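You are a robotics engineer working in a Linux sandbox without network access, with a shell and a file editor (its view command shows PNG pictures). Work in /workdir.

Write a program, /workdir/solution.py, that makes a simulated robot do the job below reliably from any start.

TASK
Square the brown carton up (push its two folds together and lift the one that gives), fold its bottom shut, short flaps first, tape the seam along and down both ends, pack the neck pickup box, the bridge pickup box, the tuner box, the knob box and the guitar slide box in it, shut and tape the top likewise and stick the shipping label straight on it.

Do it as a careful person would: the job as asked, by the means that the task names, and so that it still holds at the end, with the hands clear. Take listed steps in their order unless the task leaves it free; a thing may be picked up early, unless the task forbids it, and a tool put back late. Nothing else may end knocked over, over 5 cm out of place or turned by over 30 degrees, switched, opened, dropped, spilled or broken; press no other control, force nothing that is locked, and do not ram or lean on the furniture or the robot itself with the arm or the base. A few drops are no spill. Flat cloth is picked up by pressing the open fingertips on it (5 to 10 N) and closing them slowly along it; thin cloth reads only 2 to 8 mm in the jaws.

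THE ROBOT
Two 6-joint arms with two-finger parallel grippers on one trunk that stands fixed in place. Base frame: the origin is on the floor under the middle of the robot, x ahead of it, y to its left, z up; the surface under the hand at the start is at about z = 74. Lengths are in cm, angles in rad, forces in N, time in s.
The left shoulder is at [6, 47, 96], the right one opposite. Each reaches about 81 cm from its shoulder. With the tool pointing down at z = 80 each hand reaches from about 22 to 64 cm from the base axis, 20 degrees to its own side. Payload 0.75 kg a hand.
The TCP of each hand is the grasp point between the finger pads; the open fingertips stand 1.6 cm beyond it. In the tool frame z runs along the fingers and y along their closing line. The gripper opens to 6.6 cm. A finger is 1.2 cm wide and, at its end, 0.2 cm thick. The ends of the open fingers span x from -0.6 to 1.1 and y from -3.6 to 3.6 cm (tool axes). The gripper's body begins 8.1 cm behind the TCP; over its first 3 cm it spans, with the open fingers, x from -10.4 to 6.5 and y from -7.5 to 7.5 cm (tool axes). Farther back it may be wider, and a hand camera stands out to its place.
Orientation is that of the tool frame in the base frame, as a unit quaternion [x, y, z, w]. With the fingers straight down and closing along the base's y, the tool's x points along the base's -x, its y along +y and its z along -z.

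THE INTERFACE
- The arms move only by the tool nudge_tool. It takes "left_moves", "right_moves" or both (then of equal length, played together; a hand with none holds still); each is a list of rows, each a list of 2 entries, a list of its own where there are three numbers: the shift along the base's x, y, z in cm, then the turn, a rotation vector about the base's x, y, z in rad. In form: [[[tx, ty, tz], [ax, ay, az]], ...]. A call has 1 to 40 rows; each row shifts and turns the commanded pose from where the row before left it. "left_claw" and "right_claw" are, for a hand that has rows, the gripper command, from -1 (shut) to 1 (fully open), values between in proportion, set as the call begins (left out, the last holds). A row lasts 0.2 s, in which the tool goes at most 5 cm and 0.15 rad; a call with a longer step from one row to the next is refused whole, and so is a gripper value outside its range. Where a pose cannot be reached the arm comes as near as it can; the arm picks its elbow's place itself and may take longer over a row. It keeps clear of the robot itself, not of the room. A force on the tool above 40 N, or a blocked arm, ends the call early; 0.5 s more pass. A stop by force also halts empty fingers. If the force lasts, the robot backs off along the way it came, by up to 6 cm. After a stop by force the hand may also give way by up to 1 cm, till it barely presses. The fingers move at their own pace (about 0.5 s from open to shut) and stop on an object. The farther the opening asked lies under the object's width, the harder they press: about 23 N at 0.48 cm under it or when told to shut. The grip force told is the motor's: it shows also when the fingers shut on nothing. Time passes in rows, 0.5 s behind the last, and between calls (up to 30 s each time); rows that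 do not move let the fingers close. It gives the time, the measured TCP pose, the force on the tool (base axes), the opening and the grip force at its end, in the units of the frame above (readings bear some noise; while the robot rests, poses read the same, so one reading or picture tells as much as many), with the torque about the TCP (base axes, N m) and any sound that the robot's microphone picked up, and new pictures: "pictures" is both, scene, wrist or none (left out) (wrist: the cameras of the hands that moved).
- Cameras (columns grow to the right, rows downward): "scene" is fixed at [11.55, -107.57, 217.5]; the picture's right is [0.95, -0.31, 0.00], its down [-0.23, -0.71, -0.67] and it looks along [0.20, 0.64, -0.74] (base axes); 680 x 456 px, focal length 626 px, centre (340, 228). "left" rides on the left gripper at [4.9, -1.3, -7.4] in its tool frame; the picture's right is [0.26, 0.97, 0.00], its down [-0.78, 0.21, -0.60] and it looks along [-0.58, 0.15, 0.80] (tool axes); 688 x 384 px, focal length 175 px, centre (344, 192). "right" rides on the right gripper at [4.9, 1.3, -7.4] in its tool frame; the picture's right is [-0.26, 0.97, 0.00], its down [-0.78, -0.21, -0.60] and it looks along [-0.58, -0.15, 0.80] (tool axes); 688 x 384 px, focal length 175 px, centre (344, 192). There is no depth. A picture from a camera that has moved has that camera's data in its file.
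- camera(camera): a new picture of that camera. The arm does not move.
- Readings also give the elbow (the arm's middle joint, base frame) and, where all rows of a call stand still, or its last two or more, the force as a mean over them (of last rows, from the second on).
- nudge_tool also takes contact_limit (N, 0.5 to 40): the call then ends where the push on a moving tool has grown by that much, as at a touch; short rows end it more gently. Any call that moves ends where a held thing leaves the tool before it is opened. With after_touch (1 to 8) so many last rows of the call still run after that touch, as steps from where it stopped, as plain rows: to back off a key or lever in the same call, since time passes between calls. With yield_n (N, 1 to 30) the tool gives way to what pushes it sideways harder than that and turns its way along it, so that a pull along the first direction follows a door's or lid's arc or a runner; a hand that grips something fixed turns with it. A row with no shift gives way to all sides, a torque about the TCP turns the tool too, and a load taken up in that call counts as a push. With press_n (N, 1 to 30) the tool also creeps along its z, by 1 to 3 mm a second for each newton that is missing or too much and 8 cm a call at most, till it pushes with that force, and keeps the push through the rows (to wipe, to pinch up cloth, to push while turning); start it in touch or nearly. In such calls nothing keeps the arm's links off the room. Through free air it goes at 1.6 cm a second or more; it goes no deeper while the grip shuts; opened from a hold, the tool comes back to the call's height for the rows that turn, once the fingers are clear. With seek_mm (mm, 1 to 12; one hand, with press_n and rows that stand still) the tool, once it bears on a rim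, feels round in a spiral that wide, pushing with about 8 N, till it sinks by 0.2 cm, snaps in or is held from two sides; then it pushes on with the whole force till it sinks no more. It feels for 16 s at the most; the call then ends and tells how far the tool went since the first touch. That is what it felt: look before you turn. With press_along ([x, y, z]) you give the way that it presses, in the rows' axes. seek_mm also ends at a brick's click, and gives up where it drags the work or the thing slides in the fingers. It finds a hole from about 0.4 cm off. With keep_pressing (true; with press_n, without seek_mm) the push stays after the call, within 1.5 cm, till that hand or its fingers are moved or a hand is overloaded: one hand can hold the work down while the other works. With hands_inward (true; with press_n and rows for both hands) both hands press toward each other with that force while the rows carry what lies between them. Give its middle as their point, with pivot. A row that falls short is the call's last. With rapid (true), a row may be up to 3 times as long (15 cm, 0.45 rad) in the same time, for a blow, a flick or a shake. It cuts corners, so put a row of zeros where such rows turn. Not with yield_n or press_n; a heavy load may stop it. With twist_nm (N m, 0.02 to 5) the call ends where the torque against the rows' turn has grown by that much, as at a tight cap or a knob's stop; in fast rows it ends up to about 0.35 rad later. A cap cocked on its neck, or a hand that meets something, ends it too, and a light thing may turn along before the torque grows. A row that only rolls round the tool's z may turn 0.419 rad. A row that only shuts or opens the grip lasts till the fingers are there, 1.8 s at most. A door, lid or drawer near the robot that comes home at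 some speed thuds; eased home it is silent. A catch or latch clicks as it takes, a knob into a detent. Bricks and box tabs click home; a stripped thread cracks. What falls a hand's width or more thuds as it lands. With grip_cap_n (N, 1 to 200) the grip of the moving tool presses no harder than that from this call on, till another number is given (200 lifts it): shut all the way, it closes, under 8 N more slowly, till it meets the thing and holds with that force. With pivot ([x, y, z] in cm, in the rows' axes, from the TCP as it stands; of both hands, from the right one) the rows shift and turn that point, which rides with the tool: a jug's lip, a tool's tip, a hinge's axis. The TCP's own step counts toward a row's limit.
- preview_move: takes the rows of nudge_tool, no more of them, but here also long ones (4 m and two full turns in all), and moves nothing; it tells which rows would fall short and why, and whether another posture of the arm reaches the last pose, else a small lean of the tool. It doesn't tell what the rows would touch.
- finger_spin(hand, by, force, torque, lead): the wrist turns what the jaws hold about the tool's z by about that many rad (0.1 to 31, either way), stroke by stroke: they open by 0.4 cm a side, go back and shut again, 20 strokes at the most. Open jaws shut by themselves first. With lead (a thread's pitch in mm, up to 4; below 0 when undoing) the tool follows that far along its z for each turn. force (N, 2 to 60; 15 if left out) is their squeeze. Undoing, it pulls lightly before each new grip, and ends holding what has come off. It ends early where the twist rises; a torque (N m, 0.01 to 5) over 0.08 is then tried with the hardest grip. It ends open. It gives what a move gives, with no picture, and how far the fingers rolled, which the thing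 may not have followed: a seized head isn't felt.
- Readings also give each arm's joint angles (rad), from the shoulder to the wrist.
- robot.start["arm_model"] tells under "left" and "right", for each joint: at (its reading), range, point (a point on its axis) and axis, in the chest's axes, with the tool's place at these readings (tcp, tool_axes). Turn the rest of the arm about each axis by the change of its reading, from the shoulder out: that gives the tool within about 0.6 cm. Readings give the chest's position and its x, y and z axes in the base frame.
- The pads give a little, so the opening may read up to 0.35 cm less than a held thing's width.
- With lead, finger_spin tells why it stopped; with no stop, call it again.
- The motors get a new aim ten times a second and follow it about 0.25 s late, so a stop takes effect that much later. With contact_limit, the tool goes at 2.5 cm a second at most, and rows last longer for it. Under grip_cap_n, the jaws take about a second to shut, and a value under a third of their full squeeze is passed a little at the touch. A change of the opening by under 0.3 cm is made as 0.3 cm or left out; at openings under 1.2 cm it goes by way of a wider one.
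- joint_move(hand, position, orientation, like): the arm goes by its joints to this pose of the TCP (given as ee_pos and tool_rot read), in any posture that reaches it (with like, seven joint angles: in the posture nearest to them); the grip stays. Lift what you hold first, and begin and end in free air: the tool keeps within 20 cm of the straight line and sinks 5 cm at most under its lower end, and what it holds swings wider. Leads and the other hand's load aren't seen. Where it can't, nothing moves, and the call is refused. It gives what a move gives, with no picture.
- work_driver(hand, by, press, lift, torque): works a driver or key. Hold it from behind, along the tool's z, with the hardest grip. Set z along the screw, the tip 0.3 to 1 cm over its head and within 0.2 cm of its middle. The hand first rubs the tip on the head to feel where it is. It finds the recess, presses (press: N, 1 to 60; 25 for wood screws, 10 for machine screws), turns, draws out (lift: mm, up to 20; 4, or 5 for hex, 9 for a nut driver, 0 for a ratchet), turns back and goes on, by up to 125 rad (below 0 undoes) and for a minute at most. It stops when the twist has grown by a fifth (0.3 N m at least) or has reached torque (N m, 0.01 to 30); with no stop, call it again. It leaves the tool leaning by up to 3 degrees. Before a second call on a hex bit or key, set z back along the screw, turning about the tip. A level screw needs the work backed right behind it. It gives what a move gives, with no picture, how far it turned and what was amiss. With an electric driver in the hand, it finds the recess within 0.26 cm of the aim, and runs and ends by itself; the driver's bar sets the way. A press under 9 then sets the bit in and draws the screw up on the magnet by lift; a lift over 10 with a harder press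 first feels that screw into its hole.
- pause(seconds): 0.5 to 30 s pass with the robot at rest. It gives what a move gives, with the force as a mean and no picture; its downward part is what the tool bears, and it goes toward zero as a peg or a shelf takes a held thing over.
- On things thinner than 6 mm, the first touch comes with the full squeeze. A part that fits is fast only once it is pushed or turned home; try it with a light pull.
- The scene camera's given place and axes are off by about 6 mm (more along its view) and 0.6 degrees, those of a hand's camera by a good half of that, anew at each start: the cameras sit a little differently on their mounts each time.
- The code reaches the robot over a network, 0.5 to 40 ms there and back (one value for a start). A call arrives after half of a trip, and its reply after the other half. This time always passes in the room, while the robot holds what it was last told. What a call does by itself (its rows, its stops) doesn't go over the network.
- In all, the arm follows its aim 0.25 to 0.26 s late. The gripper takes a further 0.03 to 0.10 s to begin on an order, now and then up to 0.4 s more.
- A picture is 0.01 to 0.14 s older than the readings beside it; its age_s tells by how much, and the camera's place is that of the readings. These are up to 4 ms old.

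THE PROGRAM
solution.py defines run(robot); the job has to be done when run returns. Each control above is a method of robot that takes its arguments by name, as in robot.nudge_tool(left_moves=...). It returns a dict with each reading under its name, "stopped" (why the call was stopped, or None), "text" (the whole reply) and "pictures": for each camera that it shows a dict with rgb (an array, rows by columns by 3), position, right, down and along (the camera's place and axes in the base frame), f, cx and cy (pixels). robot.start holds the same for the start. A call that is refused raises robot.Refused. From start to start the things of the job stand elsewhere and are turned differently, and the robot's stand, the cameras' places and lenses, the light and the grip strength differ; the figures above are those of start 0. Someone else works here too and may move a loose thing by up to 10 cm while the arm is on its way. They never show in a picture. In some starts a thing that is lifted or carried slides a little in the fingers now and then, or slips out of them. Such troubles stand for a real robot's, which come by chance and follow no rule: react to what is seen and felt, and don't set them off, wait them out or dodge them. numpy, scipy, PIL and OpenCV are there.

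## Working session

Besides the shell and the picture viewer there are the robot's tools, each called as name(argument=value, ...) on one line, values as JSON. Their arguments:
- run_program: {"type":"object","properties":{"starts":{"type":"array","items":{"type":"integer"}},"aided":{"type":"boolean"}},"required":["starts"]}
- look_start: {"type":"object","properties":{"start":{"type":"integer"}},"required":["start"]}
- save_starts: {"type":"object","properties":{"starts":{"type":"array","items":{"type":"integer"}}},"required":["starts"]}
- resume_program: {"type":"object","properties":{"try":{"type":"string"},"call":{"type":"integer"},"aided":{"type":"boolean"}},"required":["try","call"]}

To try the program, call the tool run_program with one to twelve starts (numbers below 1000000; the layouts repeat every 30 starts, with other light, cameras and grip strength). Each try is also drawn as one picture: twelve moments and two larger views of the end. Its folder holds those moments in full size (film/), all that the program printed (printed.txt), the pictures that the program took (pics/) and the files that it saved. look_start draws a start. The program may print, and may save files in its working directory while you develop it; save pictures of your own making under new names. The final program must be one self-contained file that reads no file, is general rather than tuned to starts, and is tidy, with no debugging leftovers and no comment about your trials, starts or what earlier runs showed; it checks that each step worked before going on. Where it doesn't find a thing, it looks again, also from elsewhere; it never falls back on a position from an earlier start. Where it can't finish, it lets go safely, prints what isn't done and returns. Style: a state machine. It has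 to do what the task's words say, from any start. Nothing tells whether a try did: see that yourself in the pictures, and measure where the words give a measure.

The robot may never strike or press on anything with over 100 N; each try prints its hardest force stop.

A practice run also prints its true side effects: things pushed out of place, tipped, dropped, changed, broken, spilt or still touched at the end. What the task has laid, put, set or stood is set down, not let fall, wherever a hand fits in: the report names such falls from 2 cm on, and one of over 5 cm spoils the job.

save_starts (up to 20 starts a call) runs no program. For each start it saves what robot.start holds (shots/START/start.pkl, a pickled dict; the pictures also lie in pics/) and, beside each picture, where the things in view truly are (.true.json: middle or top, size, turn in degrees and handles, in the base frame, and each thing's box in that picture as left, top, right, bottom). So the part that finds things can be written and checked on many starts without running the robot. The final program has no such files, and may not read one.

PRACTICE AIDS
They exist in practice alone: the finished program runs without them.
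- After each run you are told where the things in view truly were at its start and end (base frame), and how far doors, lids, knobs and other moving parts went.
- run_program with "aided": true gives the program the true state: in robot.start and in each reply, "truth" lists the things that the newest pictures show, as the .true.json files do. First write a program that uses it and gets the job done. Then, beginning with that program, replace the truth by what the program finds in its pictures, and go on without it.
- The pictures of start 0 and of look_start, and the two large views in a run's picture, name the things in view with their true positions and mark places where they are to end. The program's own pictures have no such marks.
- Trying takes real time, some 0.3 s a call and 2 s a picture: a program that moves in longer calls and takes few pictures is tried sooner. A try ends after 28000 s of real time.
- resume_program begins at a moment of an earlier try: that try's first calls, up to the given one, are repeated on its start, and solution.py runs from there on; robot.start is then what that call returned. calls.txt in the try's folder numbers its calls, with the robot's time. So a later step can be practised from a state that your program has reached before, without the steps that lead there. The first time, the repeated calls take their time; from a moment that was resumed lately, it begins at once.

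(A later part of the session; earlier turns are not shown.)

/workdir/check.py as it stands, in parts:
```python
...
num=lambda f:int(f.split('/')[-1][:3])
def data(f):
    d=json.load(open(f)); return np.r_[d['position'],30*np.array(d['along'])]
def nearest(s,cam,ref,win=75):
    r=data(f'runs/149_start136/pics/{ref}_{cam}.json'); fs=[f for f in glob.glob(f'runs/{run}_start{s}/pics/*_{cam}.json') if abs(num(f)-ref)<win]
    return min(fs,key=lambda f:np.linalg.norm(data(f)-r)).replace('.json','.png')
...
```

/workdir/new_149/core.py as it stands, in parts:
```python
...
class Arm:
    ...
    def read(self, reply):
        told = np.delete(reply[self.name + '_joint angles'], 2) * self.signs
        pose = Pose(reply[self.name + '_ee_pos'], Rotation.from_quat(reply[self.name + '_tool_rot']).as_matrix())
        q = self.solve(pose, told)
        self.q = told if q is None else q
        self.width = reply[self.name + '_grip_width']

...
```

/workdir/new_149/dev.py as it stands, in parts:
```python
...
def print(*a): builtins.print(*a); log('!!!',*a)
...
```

View /workdir/v.png

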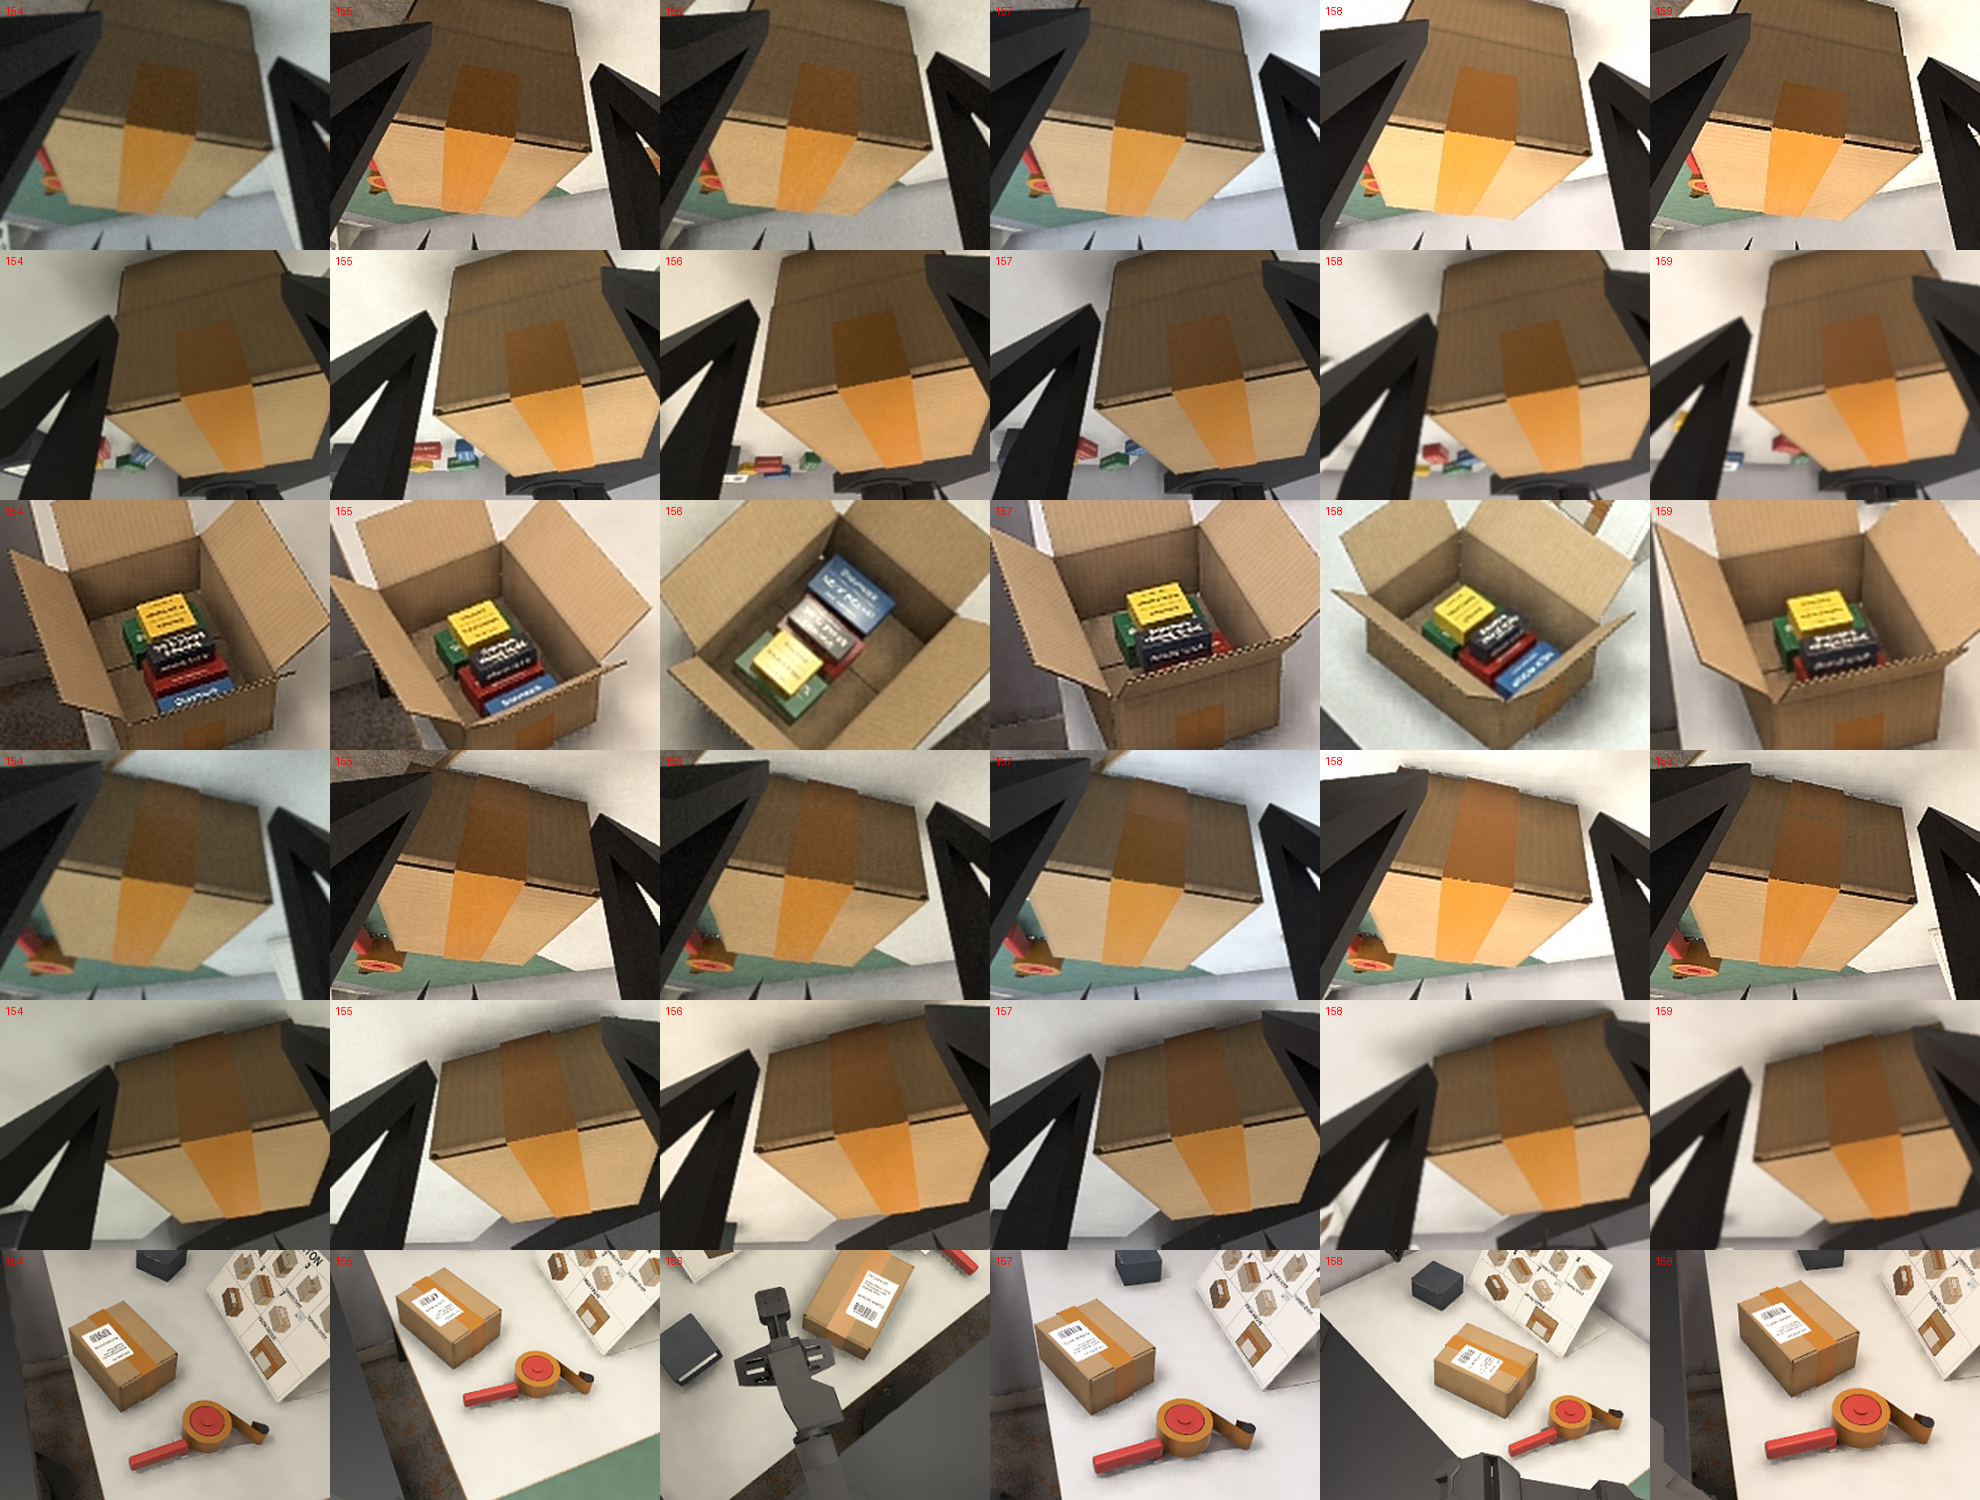

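View /workdir/v2.png

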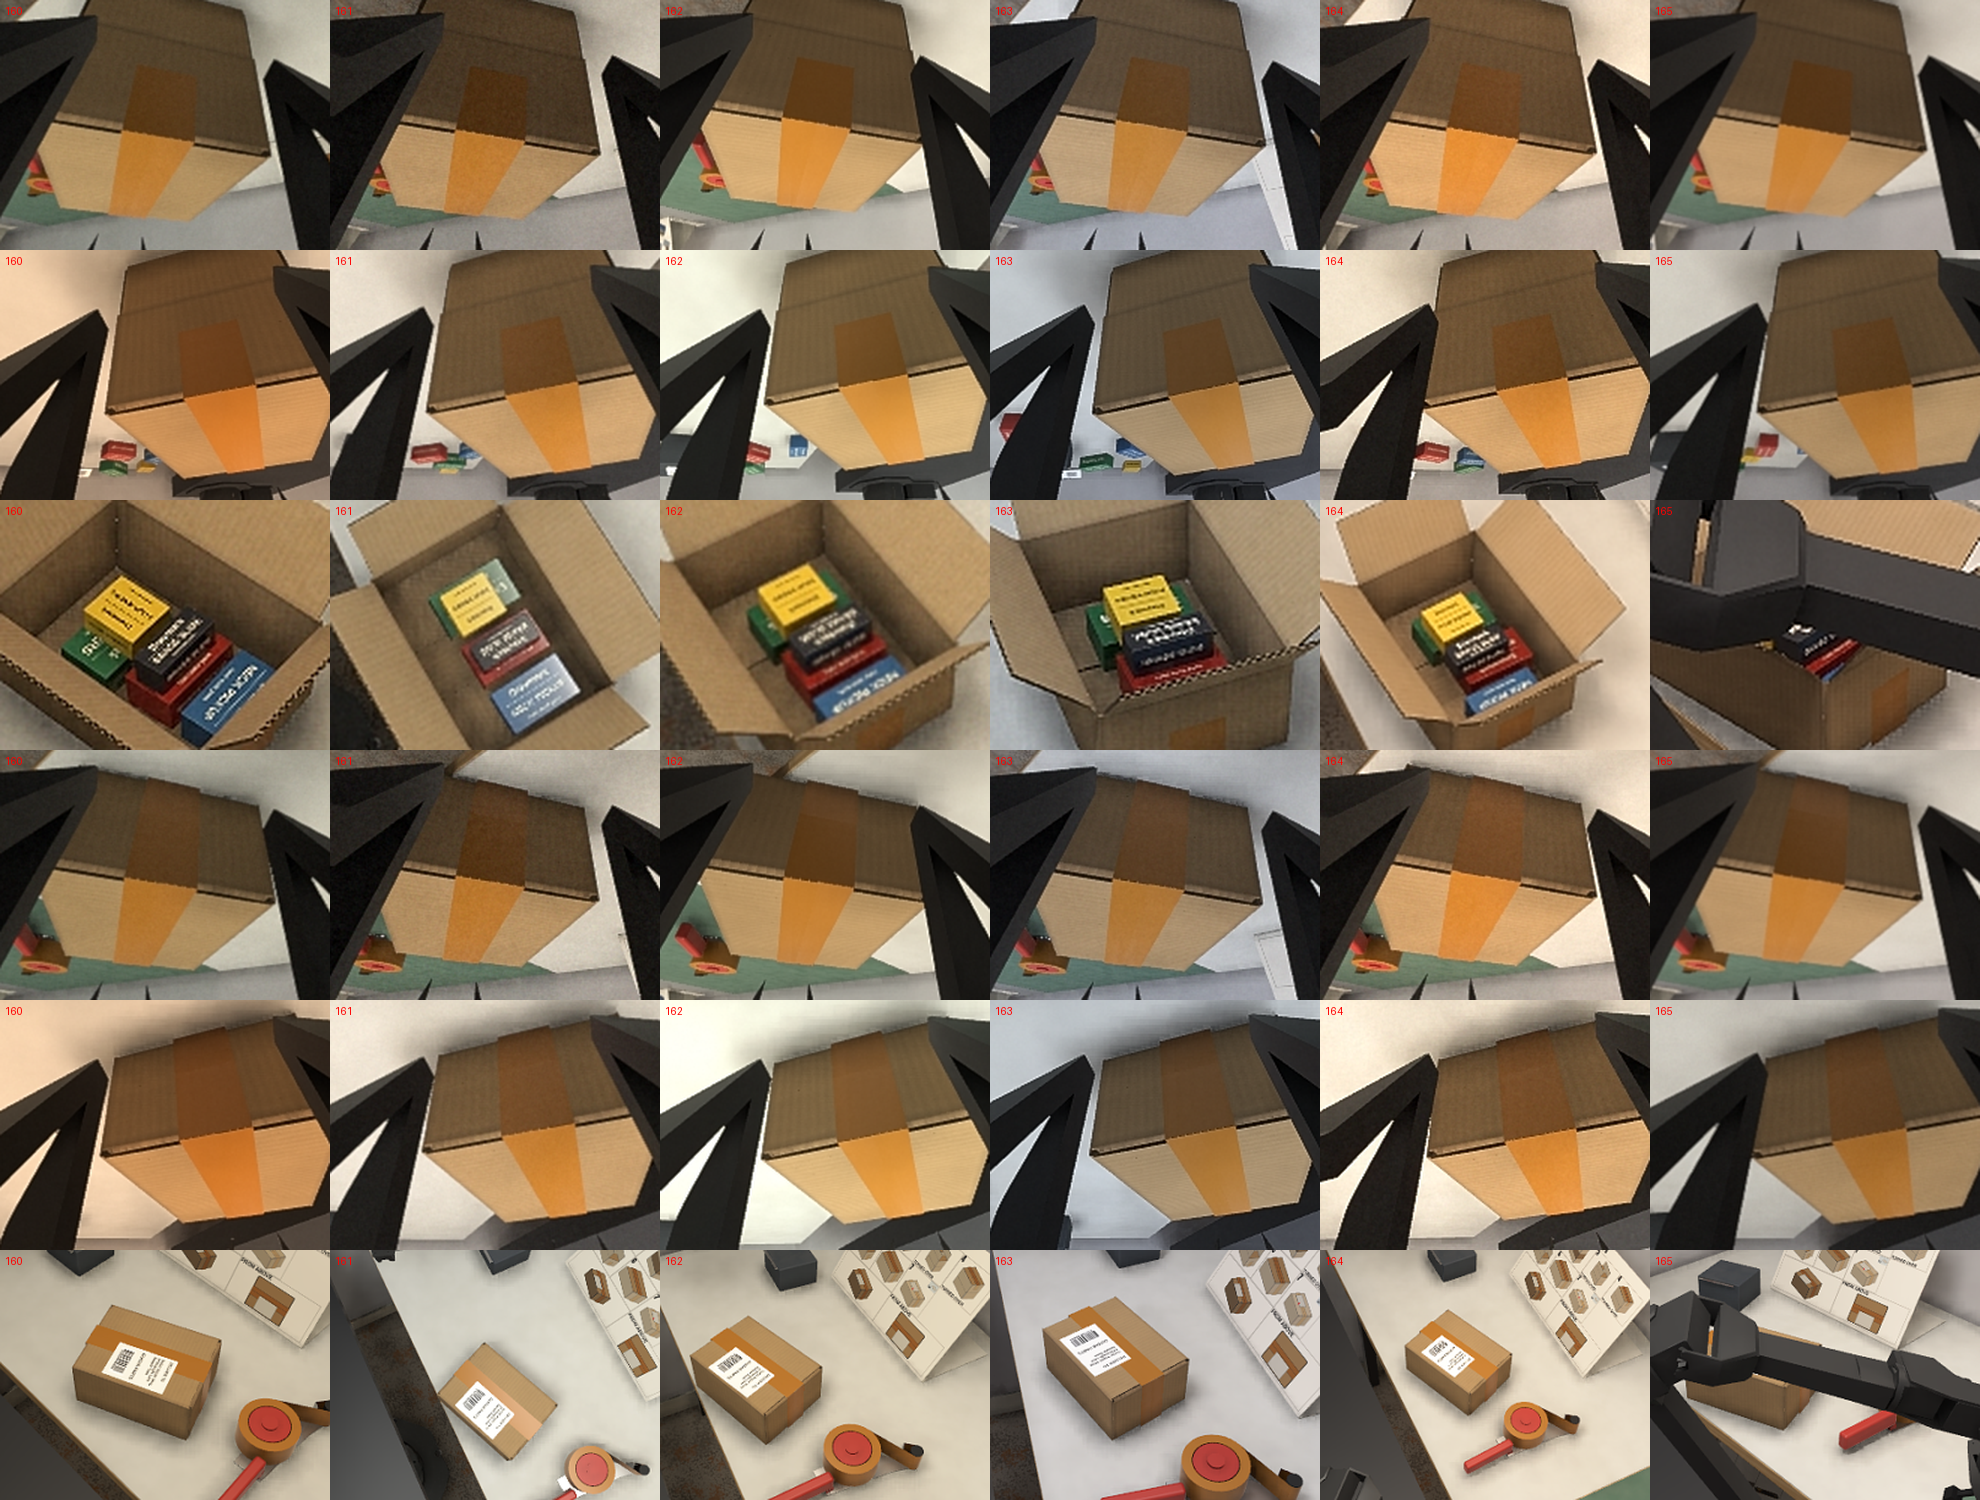

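```bash
cd /workdir && python3 - <<'E'
import sys; sys.argv=['x','150']
src=open('check.py').read().split('w,h=330')[0]; exec(src)
W=Image.new('RGB',(5*390,2*300))
for i,s in enumerate((157,159,163,165)):
    for j,(cam,ref) in enumerate((('left',459),('right',460))):
        f=nearest(s,cam,ref); t=Image.open(f).convert('RGB').crop((214,30,474,230)).resize((390,300),Image.LANCZOS); ImageDraw.Draw(t).text((5,5),f'{s} '+f.split('/')[-1],fill='red'); W.paste(t,(390*i,300*j))
fs=sorted(glob.glob('runs/150_start165/pics/*_left.png'))
for j,f in enumerate(fs[-2:]):
    t=Image.open(f).convert('RGB').crop((150,60,540,360)); ImageDraw.Draw(t).text((5,5),'165 '+f.split('/')[-1],fill='red'); W.paste(t,(390*4,300*j))
W.save('v.png')
E
```

```text
(no output)
```

View /workdir/v.png

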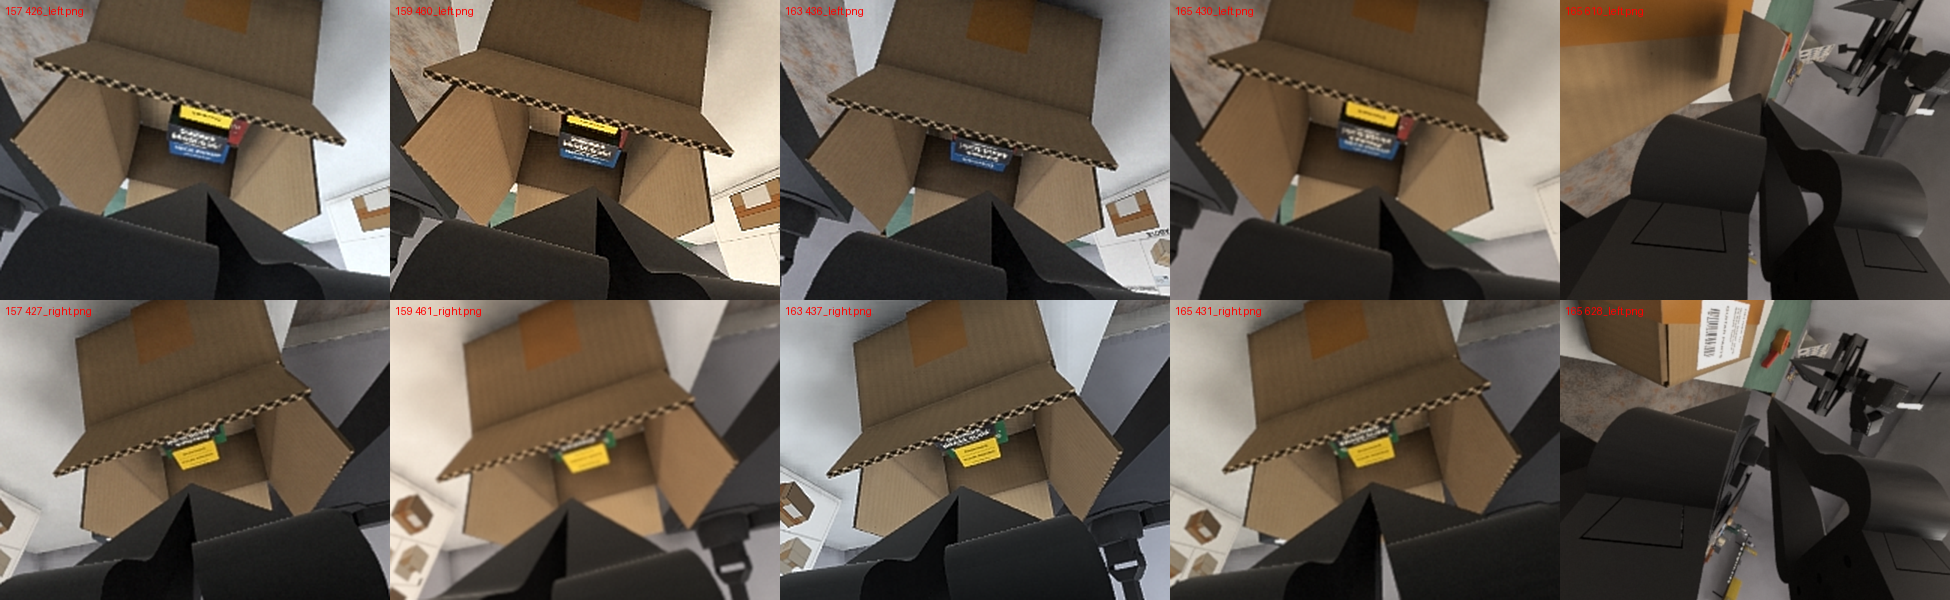

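run_program(starts=[146,147,148,149,150,151,152,153])

```text
start 146: the program ran to its end; ended at 1019 s after 632 calls; force stops 0; side effects: none; picture: runs/151_start146/film.png
truly, at the start (base frame, cm): brown carton middle [46.8, 15.0, 74.2], turned -81.0 degrees; neck pickup box middle [31.7, 31.1, 75.8], turned -91.0 degrees; brown carton inside top [42.4, 14.3, 82.3], turned -81.0 degrees; bridge pickup box middle [47.6, 33.4, 75.8], turned 175.0 degrees; tuner box middle [41.3, 44.6, 75.7], turned -63.0 degrees; knob box middle [31.1, 51.5, 75.3], turned 153.0 degrees; guitar slide box middle [54.3, -37.8, 75.5], turned 116.0 degrees; shipping label middle [58.7, 38.6, 81.5], turned -88.0 degrees; brown carton back bottom flap middle [40.3, -2.2, 75.1], turned to 0.0 degrees (shut 90.0, open 0.0); brown carton front bottom flap middle [37.8, 13.6, 74.2], turned to 0.0 degrees (shut 90.0, open 0.0); brown carton left bottom flap middle [37.7, 16.6, 74.8], turned to 0.0 degrees (shut 90.0, open 0.0); brown carton right bottom flap middle [41.1, -5.1, 74.5], turned to -0.0 degrees (shut 90.0, open 0.0); brown carton back wall middle [49.3, -0.8, 75.1], turned to 178.0 degrees (shut 90.0, open 0.0); brown carton left wall middle [46.3, 18.0, 74.8], turned to 2.0 degrees (shut 90.0, open 0.0); brown carton back top flap middle [58.3, 0.7, 75.1], turned to 0.0 degrees (shut 90.0, open 0.0); brown carton front top flap middle [55.8, 16.5, 74.2], turned to 0.0 degrees (shut 90.0, open 0.0)
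truly, at the end (base frame, cm): brown carton middle [49.3, 6.2, 79.2], turned -66.0 degrees; shipping label middle [38.3, 2.1, 84.5], turned -156.0 degrees; brown carton left top flap middle [38.9, 9.4, 83.9], turned to 89.8 degrees (shut 90.0, open 0.0); brown carton left wall middle [37.3, 13.1, 79.2], turned to 89.8 degrees (shut 90.0, open 0.0); label feeder middle [61.3, 38.7, 77.7], turned -88.0 degrees; brown carton front top flap middle [45.5, 4.5, 84.3], turned to 90.1 degrees (shut 90.0, open 0.0); brown carton back top flap middle [38.0, 1.2, 84.3], turned to 90.0 degrees (shut 90.0, open 0.0); brown carton back wall middle [34.3, -0.4, 79.2], turned to 90.2 degrees (shut 90.0, open 0.0)
truly, parts that move: brown carton back bottom flap turns from 90 (shut) to 0 (open) degrees: 0 at the start, 0 to 90.3 on the way, 90 at the end; brown carton front bottom flap turns from 90 (shut) to 0 (open) degrees: 0 at the start, -0.1 to 90.3 on the way, 90 at the end; brown carton left bottom flap turns from 90 (shut) to 0 (open) degrees: 0 at the start, -24 to 109.8 on the way, 89.7 at the end; brown carton right bottom flap turns from 90 (shut) to 0 (open) degrees: -0 at the start, -22 to 103.7 on the way, 89.7 at the end; brown carton back wall turns from 90 (shut) to 0 (open) degrees: 178 at the start, 45 to 178 on the way, 90.2 at the end; brown carton left wall turns from 90 (shut) to 0 (open) degrees: 2 at the start, 2 to 90.8 on the way, 89.8 at the end; brown carton back top flap turns from 90 (shut) to 0 (open) degrees: 0 at the start, -92 to 90.3 on the way, 90 at the end; brown carton front top flap turns from 90 (shut) to 0 (open) degrees: 0 at the start, -97.4 to 90.3 on the way, 90.1 at the end

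start 147: the program ran to its end; ended at 1028 s after 636 calls; force stops 0; side effects: none; picture: runs/151_start147/film.png
truly, at the start (base frame, cm): neck pickup box middle [40.5, 34.8, 75.8], turned 169.0 degrees; bridge pickup box middle [42.3, 53.6, 75.8], turned -56.0 degrees; tuner box middle [55.9, 59.8, 75.7], turned 168.0 degrees; knob box middle [55.4, 38.9, 75.3], turned -163.0 degrees; guitar slide box middle [55.8, -34.4, 75.5], turned -177.0 degrees; shipping label middle [64.3, 43.0, 81.5], turned -90.0 degrees; brown carton back bottom flap middle [44.7, 3.0, 75.1], turned to 0.0 degrees (shut 90.0, open 0.0); brown carton front bottom flap middle [44.7, 19.0, 74.2], turned to 0.0 degrees (shut 90.0, open 0.0); brown carton back wall middle [53.8, 3.0, 75.1], turned to 178.0 degrees (shut 90.0, open 0.0); brown carton left bottom flap middle [45.0, 22.0, 74.8], turned to 0.0 degrees (shut 90.0, open 0.0); brown carton left wall middle [53.8, 22.0, 74.8], turned to 2.0 degrees (shut 90.0, open 0.0); brown carton back top flap middle [62.9, 3.0, 75.1], turned to 0.0 degrees (shut 90.0, open 0.0); red tape gun middle [56.2, -19.3, 76.9], turned 5.0 degrees; brown carton front top flap middle [62.9, 19.0, 74.2], turned to 0.0 degrees (shut 90.0, open 0.0); label feeder middle [66.9, 43.0, 77.7], turned -90.0 degrees; brown carton left top flap middle [62.5, 22.0, 74.8], turned to 0.0 degrees (shut 90.0, open 0.0)
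truly, at the end (base frame, cm): brown carton middle [50.0, 8.3, 79.2], turned -69.0 degrees; shipping label middle [38.6, 4.4, 84.5], turned -160.0 degrees; brown carton left top flap middle [39.8, 12.0, 83.9], turned to 89.7 degrees (shut 90.0, open 0.0); brown carton left wall middle [38.4, 15.9, 79.2], turned to 89.9 degrees (shut 90.0, open 0.0); brown carton front top flap middle [46.2, 6.8, 84.3], turned to 90.0 degrees (shut 90.0, open 0.0); brown carton back top flap middle [38.5, 3.9, 84.3], turned to 90.0 degrees (shut 90.0, open 0.0); brown carton back wall middle [34.7, 2.5, 79.2], turned to 90.1 degrees (shut 90.0, open 0.0); label feeder middle [66.9, 43.0, 77.7], turned -90.0 degrees; brown carton right top flap middle [44.8, -1.3, 83.9], turned to 89.7 degrees (shut 90.0, open 0.0)
truly, parts that move: brown carton back bottom flap turns from 90 (shut) to 0 (open) degrees: 0 at the start, 0 to 90.3 on the way, 90 at the end; brown carton front bottom flap turns from 90 (shut) to 0 (open) degrees: 0 at the start, -0.1 to 90.3 on the way, 90 at the end; brown carton back wall turns from 90 (shut) to 0 (open) degrees: 178 at the start, 45 to 178 on the way, 90.1 at the end; brown carton left bottom flap turns from 90 (shut) to 0 (open) degrees: 0 at the start, -22.6 to 104.3 on the way, 89.7 at the end; brown carton left wall turns from 90 (shut) to 0 (open) degrees: 2 at the start, 2 to 90.8 on the way, 89.9 at the end; brown carton back top flap turns from 90 (shut) to 0 (open) degrees: 0 at the start, -89.4 to 90.3 on the way, 90 at the end; brown carton front top flap turns from 90 (shut) to 0 (open) degrees: 0 at the start, -92.7 to 90.3 on the way, 90 at the end; brown carton left top flap turns from 90 (shut) to 0 (open) degrees: 0 at the start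, -73.2 to 104.3 on the way, 89.7 at the end

start 148: the program ran to its end; ended at 1050 s after 647 calls; force stops 0; side effects: none; picture: runs/151_start148/film.png
truly, at the start (base frame, cm): neck pickup box middle [31.5, 32.2, 75.8], turned -100.0 degrees; brown carton inside top [44.3, 16.4, 82.3], turned -103.0 degrees; bridge pickup box middle [40.2, 34.6, 75.8], turned 110.0 degrees; tuner box middle [31.8, 51.5, 75.7], turned 102.0 degrees; knob box middle [45.6, 46.9, 75.3], turned -143.0 degrees; guitar slide box middle [32.2, -37.7, 75.5], turned -5.0 degrees; shipping label middle [57.9, 39.5, 81.5], turned -71.0 degrees; brown carton left bottom flap middle [40.8, 20.3, 74.8], turned to 0.0 degrees (shut 90.0, open 0.0); label feeder middle [60.3, 40.3, 77.7], turned -71.0 degrees; brown carton front bottom flap middle [39.8, 17.4, 74.2], turned to 0.0 degrees (shut 90.0, open 0.0); brown carton left wall middle [49.4, 18.4, 74.8], turned to 2.0 degrees (shut 90.0, open 0.0); red tape gun middle [46.4, -20.9, 76.9], turned 21.0 degrees; brown carton left top flap middle [57.9, 16.5, 74.8], turned to 0.0 degrees (shut 90.0, open 0.0); brown carton front top flap middle [57.6, 13.5, 74.2], turned to 0.0 degrees (shut 90.0, open 0.0)
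truly, at the end (base frame, cm): shipping label middle [39.0, 3.8, 84.5], turned -160.0 degrees; brown carton left top flap middle [39.9, 11.1, 83.9], turned to 89.8 degrees (shut 90.0, open 0.0); brown carton left wall middle [38.5, 14.9, 79.2], turned to 89.8 degrees (shut 90.0, open 0.0); label feeder middle [60.3, 40.3, 77.7], turned -71.0 degrees; brown carton front top flap middle [46.3, 5.8, 84.3], turned to 90.1 degrees (shut 90.0, open 0.0); brown carton back top flap middle [38.6, 2.9, 84.3], turned to 90.0 degrees (shut 90.0, open 0.0); brown carton back wall middle [34.7, 1.5, 79.2], turned to 90.2 degrees (shut 90.0, open 0.0); brown carton right top flap middle [44.9, -2.3, 83.9], turned to 89.8 degrees (shut 90.0, open 0.0)
truly, parts that move: brown carton left bottom flap turns from 90 (shut) to 0 (open) degrees: 0 at the start, -21.7 to 102.8 on the way, 89.7 at the end; brown carton front bottom flap turns from 90 (shut) to 0 (open) degrees: 0 at the start, -0.1 to 90.3 on the way, 90 at the end; brown carton left wall turns from 90 (shut) to 0 (open) degrees: 2 at the start, 2 to 90.6 on the way, 89.8 at the end; brown carton left top flap turns from 90 (shut) to 0 (open) degrees: 0 at the start, -75.5 to 104.2 on the way, 89.8 at the end; brown carton front top flap turns from 90 (shut) to 0 (open) degrees: 0 at the start, -95.3 to 90.3 on the way, 90.1 at the end; brown carton back wall turns from 90 (shut) to 0 (open) degrees: 178 at the start, 45 to 178 on the way, 90.2 at the end; brown carton back bottom flap turns from 90 (shut) to 0 (open) degrees: 0 at the start, 0 to 90.3 on the way, 90 at the end; brown carton back top flap turns from 90 (shut) to 0 (open) degrees: 0 at the start, -87 to 90.3 on the way, 90 at the end
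pack_boxes: stopped in row 3 (left hand): the held thing left the tool; the commanded pose is now the measured one

start 149: the program ran to its end; ended at 1030 s after 635 calls; force stops 0; side effects: none; picture: runs/151_start149/film.png
truly, at the start (base frame, cm): brown carton middle [48.8, 14.0, 74.2], turned -90.0 degrees; neck pickup box middle [36.8, 34.0, 75.8], turned -90.0 degrees; brown carton inside top [44.3, 14.0, 82.3], turned -90.0 degrees; bridge pickup box middle [67.3, 27.5, 75.8], turned 180.0 degrees; tuner box middle [38.9, 50.2, 75.7], turned -179.0 degrees; knob box middle [51.9, 53.0, 75.3], turned -15.0 degrees; guitar slide box middle [53.2, -39.3, 75.5], turned -28.0 degrees; shipping label middle [59.3, 38.0, 81.5], turned -90.0 degrees; brown carton back bottom flap middle [39.7, -2.0, 75.1], turned to 0.0 degrees (shut 90.0, open 0.0); brown carton right bottom flap middle [40.1, -5.0, 74.5], turned to -0.0 degrees (shut 90.0, open 0.0); brown carton back wall middle [48.8, -2.0, 75.1], turned to 178.0 degrees (shut 90.0, open 0.0); brown carton right wall middle [48.8, -5.0, 74.5], turned to 2.0 degrees (shut 90.0, open 0.0); brown carton front bottom flap middle [39.7, 14.0, 74.2], turned to 0.0 degrees (shut 90.0, open 0.0); brown carton left bottom flap middle [40.0, 17.0, 74.8], turned to 0.0 degrees (shut 90.0, open 0.0); brown carton back top flap middle [57.9, -2.0, 75.1], turned to 0.0 degrees (shut 90.0, open 0.0); brown carton right top flap middle [57.5, -5.0, 74.5], turned to -0.0 degrees (shut 90.0, open 0.0)
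truly, at the end (base frame, cm): brown carton middle [50.1, 3.5, 79.2], turned -67.0 degrees; shipping label middle [39.4, -1.2, 84.5], turned -157.0 degrees; brown carton left wall middle [38.2, 10.6, 79.2], turned to 89.9 degrees (shut 90.0, open 0.0); brown carton left top flap middle [39.8, 6.8, 83.9], turned to 89.8 degrees (shut 90.0, open 0.0); label feeder middle [61.9, 38.0, 77.7], turned -90.0 degrees; brown carton front top flap middle [46.4, 1.9, 84.3], turned to 90.1 degrees (shut 90.0, open 0.0); brown carton back top flap middle [38.8, -1.3, 84.3], turned to 90.0 degrees (shut 90.0, open 0.0)
truly, parts that move: brown carton back bottom flap turns from 90 (shut) to 0 (open) degrees: 0 at the start, 0 to 90.3 on the way, 90 at the end; brown carton right bottom flap turns from 90 (shut) to 0 (open) degrees: -0 at the start, -21.7 to 104.1 on the way, 89.7 at the end; brown carton back wall turns from 90 (shut) to 0 (open) degrees: 178 at the start, 45 to 178 on the way, 90.1 at the end; brown carton right wall turns from 90 (shut) to 0 (open) degrees: 2 at the start, 2 to 135 on the way, 89.9 at the end; brown carton front bottom flap turns from 90 (shut) to 0 (open) degrees: 0 at the start, -0.1 to 90.3 on the way, 90 at the end; brown carton left bottom flap turns from 90 (shut) to 0 (open) degrees: 0 at the start, -24.1 to 106.4 on the way, 89.7 at the end; brown carton back top flap turns from 90 (shut) to 0 (open) degrees: 0 at the start, -94 to 90.3 on the way, 90 at the end; brown carton right top flap turns from 90 (shut) to 0 (open) degrees: -0 at the start, -75.3 to 99.5 on the way, 89.8 at the end

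start 150: the program ran to its end; ended at 1520 s after 882 calls; force stops 0; side effects: none; picture: runs/151_start150/film.png
truly, at the start (base frame, cm): neck pickup box middle [37.0, 30.8, 75.8], turned -94.0 degrees; brown carton inside top [44.1, 16.1, 82.3], turned -85.0 degrees; bridge pickup box middle [45.2, 35.9, 75.8], turned 108.0 degrees; tuner box middle [42.2, 47.8, 75.7], turned 68.0 degrees; knob box middle [52.7, 52.9, 75.3], turned -149.0 degrees; shipping label middle [62.1, 35.0, 81.5], turned -97.0 degrees; brown carton back bottom flap middle [40.8, -0.3, 75.1], turned to 0.0 degrees (shut 90.0, open 0.0); brown carton back wall middle [49.9, 0.5, 75.1], turned to 178.0 degrees (shut 90.0, open 0.0); brown carton front bottom flap middle [39.5, 15.7, 74.2], turned to 0.0 degrees (shut 90.0, open 0.0); brown carton left bottom flap middle [39.6, 18.7, 74.8], turned to 0.0 degrees (shut 90.0, open 0.0); brown carton left wall middle [48.3, 19.4, 74.8], turned to 2.0 degrees (shut 90.0, open 0.0); brown carton back top flap middle [59.0, 1.2, 75.1], turned to 0.0 degrees (shut 90.0, open 0.0); red tape gun middle [50.7, -21.4, 76.9], turned 6.0 degrees; brown carton front top flap middle [57.7, 17.2, 74.2], turned to 0.0 degrees (shut 90.0, open 0.0); brown carton left top flap middle [57.0, 20.2, 74.8], turned to 0.0 degrees (shut 90.0, open 0.0); label feeder middle [64.6, 34.7, 77.7], turned -97.0 degrees
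truly, at the end (base frame, cm): brown carton middle [49.5, 6.7, 79.2], turned -67.0 degrees; shipping label middle [38.8, 2.1, 84.5], turned -157.0 degrees; brown carton left top flap middle [39.2, 10.0, 83.9], turned to 89.8 degrees (shut 90.0, open 0.0); brown carton left wall middle [37.6, 13.7, 79.2], turned to 89.7 degrees (shut 90.0, open 0.0); brown carton front top flap middle [45.8, 5.1, 84.3], turned to 90.1 degrees (shut 90.0, open 0.0); label feeder middle [64.6, 34.7, 77.7], turned -97.0 degrees; brown carton back top flap middle [38.2, 1.8, 84.3], turned to 90.0 degrees (shut 90.0, open 0.0); brown carton back wall middle [34.5, 0.2, 79.2], turned to 90.3 degrees (shut 90.0, open 0.0); brown carton right top flap middle [44.8, -3.1, 83.9], turned to 89.8 degrees (shut 90.0, open 0.0)
truly, parts that move: brown carton back bottom flap turns from 90 (shut) to 0 (open) degrees: 0 at the start, 0 to 90.3 on the way, 90 at the end; brown carton back wall turns from 90 (shut) to 0 (open) degrees: 178 at the start, 45.7 to 178 on the way, 90.3 at the end; brown carton front bottom flap turns from 90 (shut) to 0 (open) degrees: 0 at the start, -0.1 to 90.3 on the way, 90 at the end; brown carton left bottom flap turns from 90 (shut) to 0 (open) degrees: 0 at the start, -21.8 to 106.9 on the way, 89.7 at the end; brown carton left wall turns from 90 (shut) to 0 (open) degrees: 2 at the start, 2 to 89.9 on the way, 89.7 at the end; brown carton back top flap turns from 90 (shut) to 0 (open) degrees: 0 at the start, -90.6 to 90.3 on the way, 90 at the end; brown carton front top flap turns from 90 (shut) to 0 (open) degrees: 0 at the start, -94.9 to 90.3 on the way, 90.1 at the end; brown carton left top flap turns from 90 (shut) to 0 (open) degrees: 0 at the start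, -76 to 106 on the way, 89.8 at the end
square_up: the fingertips did not get between the layers
tape_bottom: the tape does not cover the seam and both ends
tape_bottom: the tape does not cover the seam and both ends
tape_bottom: the tape gun is not to be seen in the hand

start 151: the program ran to its end; ended at 1036 s after 642 calls; force stops 0; side effects: none; picture: runs/151_start151/film.png
truly, at the start (base frame, cm): brown carton middle [43.7, 11.4, 74.2], turned -73.0 degrees; neck pickup box middle [33.9, 31.4, 75.8], turned 42.0 degrees; brown carton inside top [39.5, 10.1, 82.3], turned -73.0 degrees; bridge pickup box middle [39.8, 53.3, 75.8], turned -81.0 degrees; tuner box middle [36.8, 42.4, 75.7], turned -30.0 degrees; knob box middle [47.3, 43.5, 75.3], turned 78.0 degrees; guitar slide box middle [45.6, -43.9, 75.5], turned 171.0 degrees; shipping label middle [57.5, 40.7, 81.5], turned -111.0 degrees; label feeder middle [59.9, 39.8, 77.7], turned -111.0 degrees; brown carton left wall middle [42.9, 14.3, 74.8], turned to 2.0 degrees (shut 90.0, open 0.0); brown carton left bottom flap middle [34.5, 11.8, 74.8], turned to 0.0 degrees (shut 90.0, open 0.0); brown carton left top flap middle [51.2, 16.8, 74.8], turned to 0.0 degrees (shut 90.0, open 0.0); brown carton front bottom flap middle [35.0, 8.8, 74.2], turned to 0.0 degrees (shut 90.0, open 0.0); red tape gun middle [52.4, -26.8, 76.9], turned 10.0 degrees
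truly, at the end (base frame, cm): shipping label middle [38.8, -2.7, 84.5], turned -159.0 degrees; label feeder middle [59.9, 39.8, 77.7], turned -111.0 degrees; brown carton left wall middle [38.3, 8.4, 79.2], turned to 89.9 degrees (shut 90.0, open 0.0); brown carton left top flap middle [39.7, 4.6, 83.9], turned to 89.8 degrees (shut 90.0, open 0.0); brown carton front top flap middle [46.1, -0.6, 84.3], turned to 90.1 degrees (shut 90.0, open 0.0); brown carton back top flap middle [38.4, -3.5, 84.3], turned to 90.1 degrees (shut 90.0, open 0.0)
truly, parts that move: brown carton left wall turns from 90 (shut) to 0 (open) degrees: 2 at the start, 2 to 90.9 on the way, 89.9 at the end; brown carton left bottom flap turns from 90 (shut) to 0 (open) degrees: 0 at the start, -23.9 to 104.8 on the way, 89.7 at the end; brown carton left top flap turns from 90 (shut) to 0 (open) degrees: 0 at the start, -71.5 to 103.5 on the way, 89.8 at the end; brown carton front bottom flap turns from 90 (shut) to 0 (open) degrees: 0 at the start, -0.1 to 90.3 on the way, 90 at the end; brown carton right bottom flap turns from 90 (shut) to 0 (open) degrees: -0 at the start, -20.7 to 104.9 on the way, 89.7 at the end; brown carton back bottom flap turns from 90 (shut) to 0 (open) degrees: 0 at the start, 0 to 90.3 on the way, 90 at the end; brown carton right wall turns from 90 (shut) to 0 (open) degrees: 2 at the start, 2 to 135 on the way, 89.9 at the end; brown carton back wall turns from 90 (shut) to 0 (open) degrees: 178 at the start, 45 to 178 on the way, 90.1 at the end

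start 152: the program ran to its end; ended at 1033 s after 619 calls; force stops 0; side effects: none; picture: runs/151_start152/film.png
truly, at the start (base frame, cm): brown carton middle [44.4, 13.1, 74.2], turned -84.0 degrees; neck pickup box middle [37.2, 33.0, 75.8], turned -85.0 degrees; brown carton inside top [39.9, 12.6, 82.3], turned -84.0 degrees; bridge pickup box middle [49.2, 33.8, 75.8], turned -99.0 degrees; tuner box middle [45.9, 44.4, 75.7], turned 156.0 degrees; knob box middle [54.4, 52.9, 75.3], turned 88.0 degrees; guitar slide box middle [44.0, -39.6, 75.5], turned -19.0 degrees; shipping label middle [59.9, 37.9, 81.5], turned -86.0 degrees; brown carton back bottom flap middle [37.0, -3.8, 75.1], turned to 0.0 degrees (shut 90.0, open 0.0); brown carton right bottom flap middle [37.7, -6.7, 74.5], turned to -0.0 degrees (shut 90.0, open 0.0); brown carton front bottom flap middle [35.3, 12.1, 74.2], turned to 0.0 degrees (shut 90.0, open 0.0); brown carton back wall middle [46.0, -2.8, 75.1], turned to 178.0 degrees (shut 90.0, open 0.0); brown carton left bottom flap middle [35.4, 15.2, 74.8], turned to 0.0 degrees (shut 90.0, open 0.0); brown carton right wall middle [46.4, -5.8, 74.5], turned to 2.0 degrees (shut 90.0, open 0.0); label feeder middle [62.5, 38.1, 77.7], turned -86.0 degrees; brown carton left wall middle [44.1, 16.1, 74.8], turned to 2.0 degrees (shut 90.0, open 0.0)
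truly, at the end (base frame, cm): shipping label middle [38.8, -2.4, 84.5], turned -159.0 degrees; brown carton left wall middle [38.3, 9.3, 79.2], turned to 89.7 degrees (shut 90.0, open 0.0); brown carton left top flap middle [39.8, 5.5, 83.9], turned to 89.8 degrees (shut 90.0, open 0.0); label feeder middle [62.5, 38.1, 77.7], turned -86.0 degrees; brown carton front top flap middle [46.2, 0.5, 84.3], turned to 90.1 degrees (shut 90.0, open 0.0); brown carton back top flap middle [38.6, -2.6, 84.3], turned to 90.0 degrees (shut 90.0, open 0.0)
truly, parts that move: brown carton back bottom flap turns from 90 (shut) to 0 (open) degrees: 0 at the start, 0 to 90.3 on the way, 90 at the end; brown carton right bottom flap turns from 90 (shut) to 0 (open) degrees: -0 at the start, -21.8 to 105.1 on the way, 89.7 at the end; brown carton front bottom flap turns from 90 (shut) to 0 (open) degrees: 0 at the start, -0.1 to 90.3 on the way, 90 at the end; brown carton back wall turns from 90 (shut) to 0 (open) degrees: 178 at the start, 45 to 178 on the way, 90.3 at the end; brown carton left bottom flap turns from 90 (shut) to 0 (open) degrees: 0 at the start, -24.7 to 105.4 on the way, 89.7 at the end; brown carton right wall turns from 90 (shut) to 0 (open) degrees: 2 at the start, 2 to 135 on the way, 89.7 at the end; brown carton left wall turns from 90 (shut) to 0 (open) degrees: 2 at the start, 2 to 91.6 on the way, 89.7 at the end; brown carton left top flap turns from 90 (shut) to 0 (open) degrees: 0 at the start, -74.4 to 100.3 on the way, 89.8 at the end

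start 153: the program ran to its end; ended at 1062 s after 636 calls; force stops 0; side effects: none; picture: runs/151_start153/film.png
truly, at the start (base frame, cm): brown carton middle [43.2, 10.2, 74.2], turned -77.0 degrees; neck pickup box middle [36.5, 30.8, 75.8], turned 98.0 degrees; brown carton inside top [38.8, 9.2, 82.3], turned -77.0 degrees; bridge pickup box middle [51.1, 33.0, 75.8], turned -96.0 degrees; tuner box middle [40.3, 42.1, 75.7], turned 13.0 degrees; knob box middle [44.1, 52.1, 75.3], turned 49.0 degrees; guitar slide box middle [44.0, -39.5, 75.5], turned 65.0 degrees; shipping label middle [61.5, 40.8, 81.5], turned -79.0 degrees; brown carton back bottom flap middle [37.9, -7.4, 75.1], turned to 0.0 degrees (shut 90.0, open 0.0); brown carton front bottom flap middle [34.3, 8.2, 74.2], turned to 0.0 degrees (shut 90.0, open 0.0); brown carton left bottom flap middle [34.0, 11.2, 74.8], turned to 0.0 degrees (shut 90.0, open 0.0); brown carton back wall middle [46.8, -5.4, 75.1], turned to 178.0 degrees (shut 90.0, open 0.0); brown carton left wall middle [42.5, 13.1, 74.8], turned to 2.0 degrees (shut 90.0, open 0.0); brown carton back top flap middle [55.7, -3.3, 75.1], turned to 0.0 degrees (shut 90.0, open 0.0); brown carton front top flap middle [52.1, 12.2, 74.2], turned to 0.0 degrees (shut 90.0, open 0.0); brown carton left top flap middle [51.0, 15.1, 74.8], turned to 0.0 degrees (shut 90.0, open 0.0)
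truly, at the end (base frame, cm): shipping label middle [39.5, 4.1, 84.5], turned -161.0 degrees; brown carton left top flap middle [40.5, 11.5, 83.9], turned to 89.7 degrees (shut 90.0, open 0.0); brown carton left wall middle [39.0, 15.3, 79.2], turned to 89.6 degrees (shut 90.0, open 0.0); brown carton front top flap middle [46.8, 6.3, 84.3], turned to 90.0 degrees (shut 90.0, open 0.0); brown carton back top flap middle [39.1, 3.4, 84.3], turned to 90.0 degrees (shut 90.0, open 0.0); label feeder middle [64.1, 41.3, 77.7], turned -79.0 degrees; brown carton back wall middle [35.2, 2.0, 79.2], turned to 90.4 degrees (shut 90.0, open 0.0); brown carton right top flap middle [45.4, -1.8, 83.9], turned to 89.7 degrees (shut 90.0, open 0.0)
truly, parts that move: brown carton back bottom flap turns from 90 (shut) to 0 (open) degrees: 0 at the start, 0 to 90.3 on the way, 90 at the end; brown carton front bottom flap turns from 90 (shut) to 0 (open) degrees: 0 at the start, -0.1 to 90.3 on the way, 90 at the end; brown carton left bottom flap turns from 90 (shut) to 0 (open) degrees: 0 at the start, -22.1 to 108.1 on the way, 89.7 at the end; brown carton back wall turns from 90 (shut) to 0 (open) degrees: 178 at the start, 45 to 178 on the way, 90.4 at the end; brown carton left wall turns from 90 (shut) to 0 (open) degrees: 2 at the start, 2 to 91 on the way, 89.6 at the end; brown carton back top flap turns from 90 (shut) to 0 (open) degrees: 0 at the start, -88.7 to 90.3 on the way, 90 at the end; brown carton front top flap turns from 90 (shut) to 0 (open) degrees: 0 at the start, -97.6 to 90.3 on the way, 90 at the end; brown carton left top flap turns from 90 (shut) to 0 (open) degrees: 0 at the start, -77.1 to 101.7 on the way, 89.7 at the end
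```

```bash
cd /workdir && python3 check.py 151 146 147 148 149 151 152 153 && cp v.png va.png && cp v2.png vb.png; python3 - <<'E'
import sys; sys.argv=['x','151']
exec(open('check.py').read().split('w,h=330')[0])
r=data('runs/149_start136/pics/289_left.json'); r2=data('runs/149_start136/pics/593_left.json')
fs=sorted(glob.glob('runs/151_start150/pics/*_left.json'))
hits=[num(f) for f in fs if min(np.linalg.norm(data(f)-r),np.linalg.norm(data(f)-r2))<6]; print(hits)
W=Image.new('RGB',(480*len(hits),3*360))
for i,n in enumerate(hits):
    for j,cam in enumerate(('left','right','scene')):
        im=Image.open(f'runs/151_start150/pics/{n+j:03d}_{cam}.png').convert('RGB'); im=im.crop((200,100,480,310) if j<2 else (250,170,530,380)).resize((480,360),Image.LANCZOS)
        ImageDraw.Draw(im).text((5,5),f'{n+j}',fill='red'); W.paste(im,(480*i,360*j))
W.save('v.png')
D={146:((45.5,4.5),(38,1.2),-156),147:((46.2,6.8),(38.5,3.9),-160),148:((46.3,5.8),(38.6,2.9),-160),149:((46.4,1.9),(38.8,-1.3),-157),150:((45.8,5.1),(38.2,1.8),-157),151:((46.1,-.6),(38.4,-3.5),-159),152:((46.2,.5),(38.6,-2.6),-159),153:((46.8,6.3),(39.1,3.4),-161)}
print({s:float(round(l+180-np.degrees(np.arctan2(a[1]-b[1],a[0]-b[0])),1)) for s,(a,b,l) in D.items()})
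E
```

```text
[313, 404, 527, 823, 827]
{146: 0.3, 147: -0.6, 148: -0.6, 149: 0.2, 150: -0.5, 151: 0.4, 152: -1.2, 153: -1.6}
```

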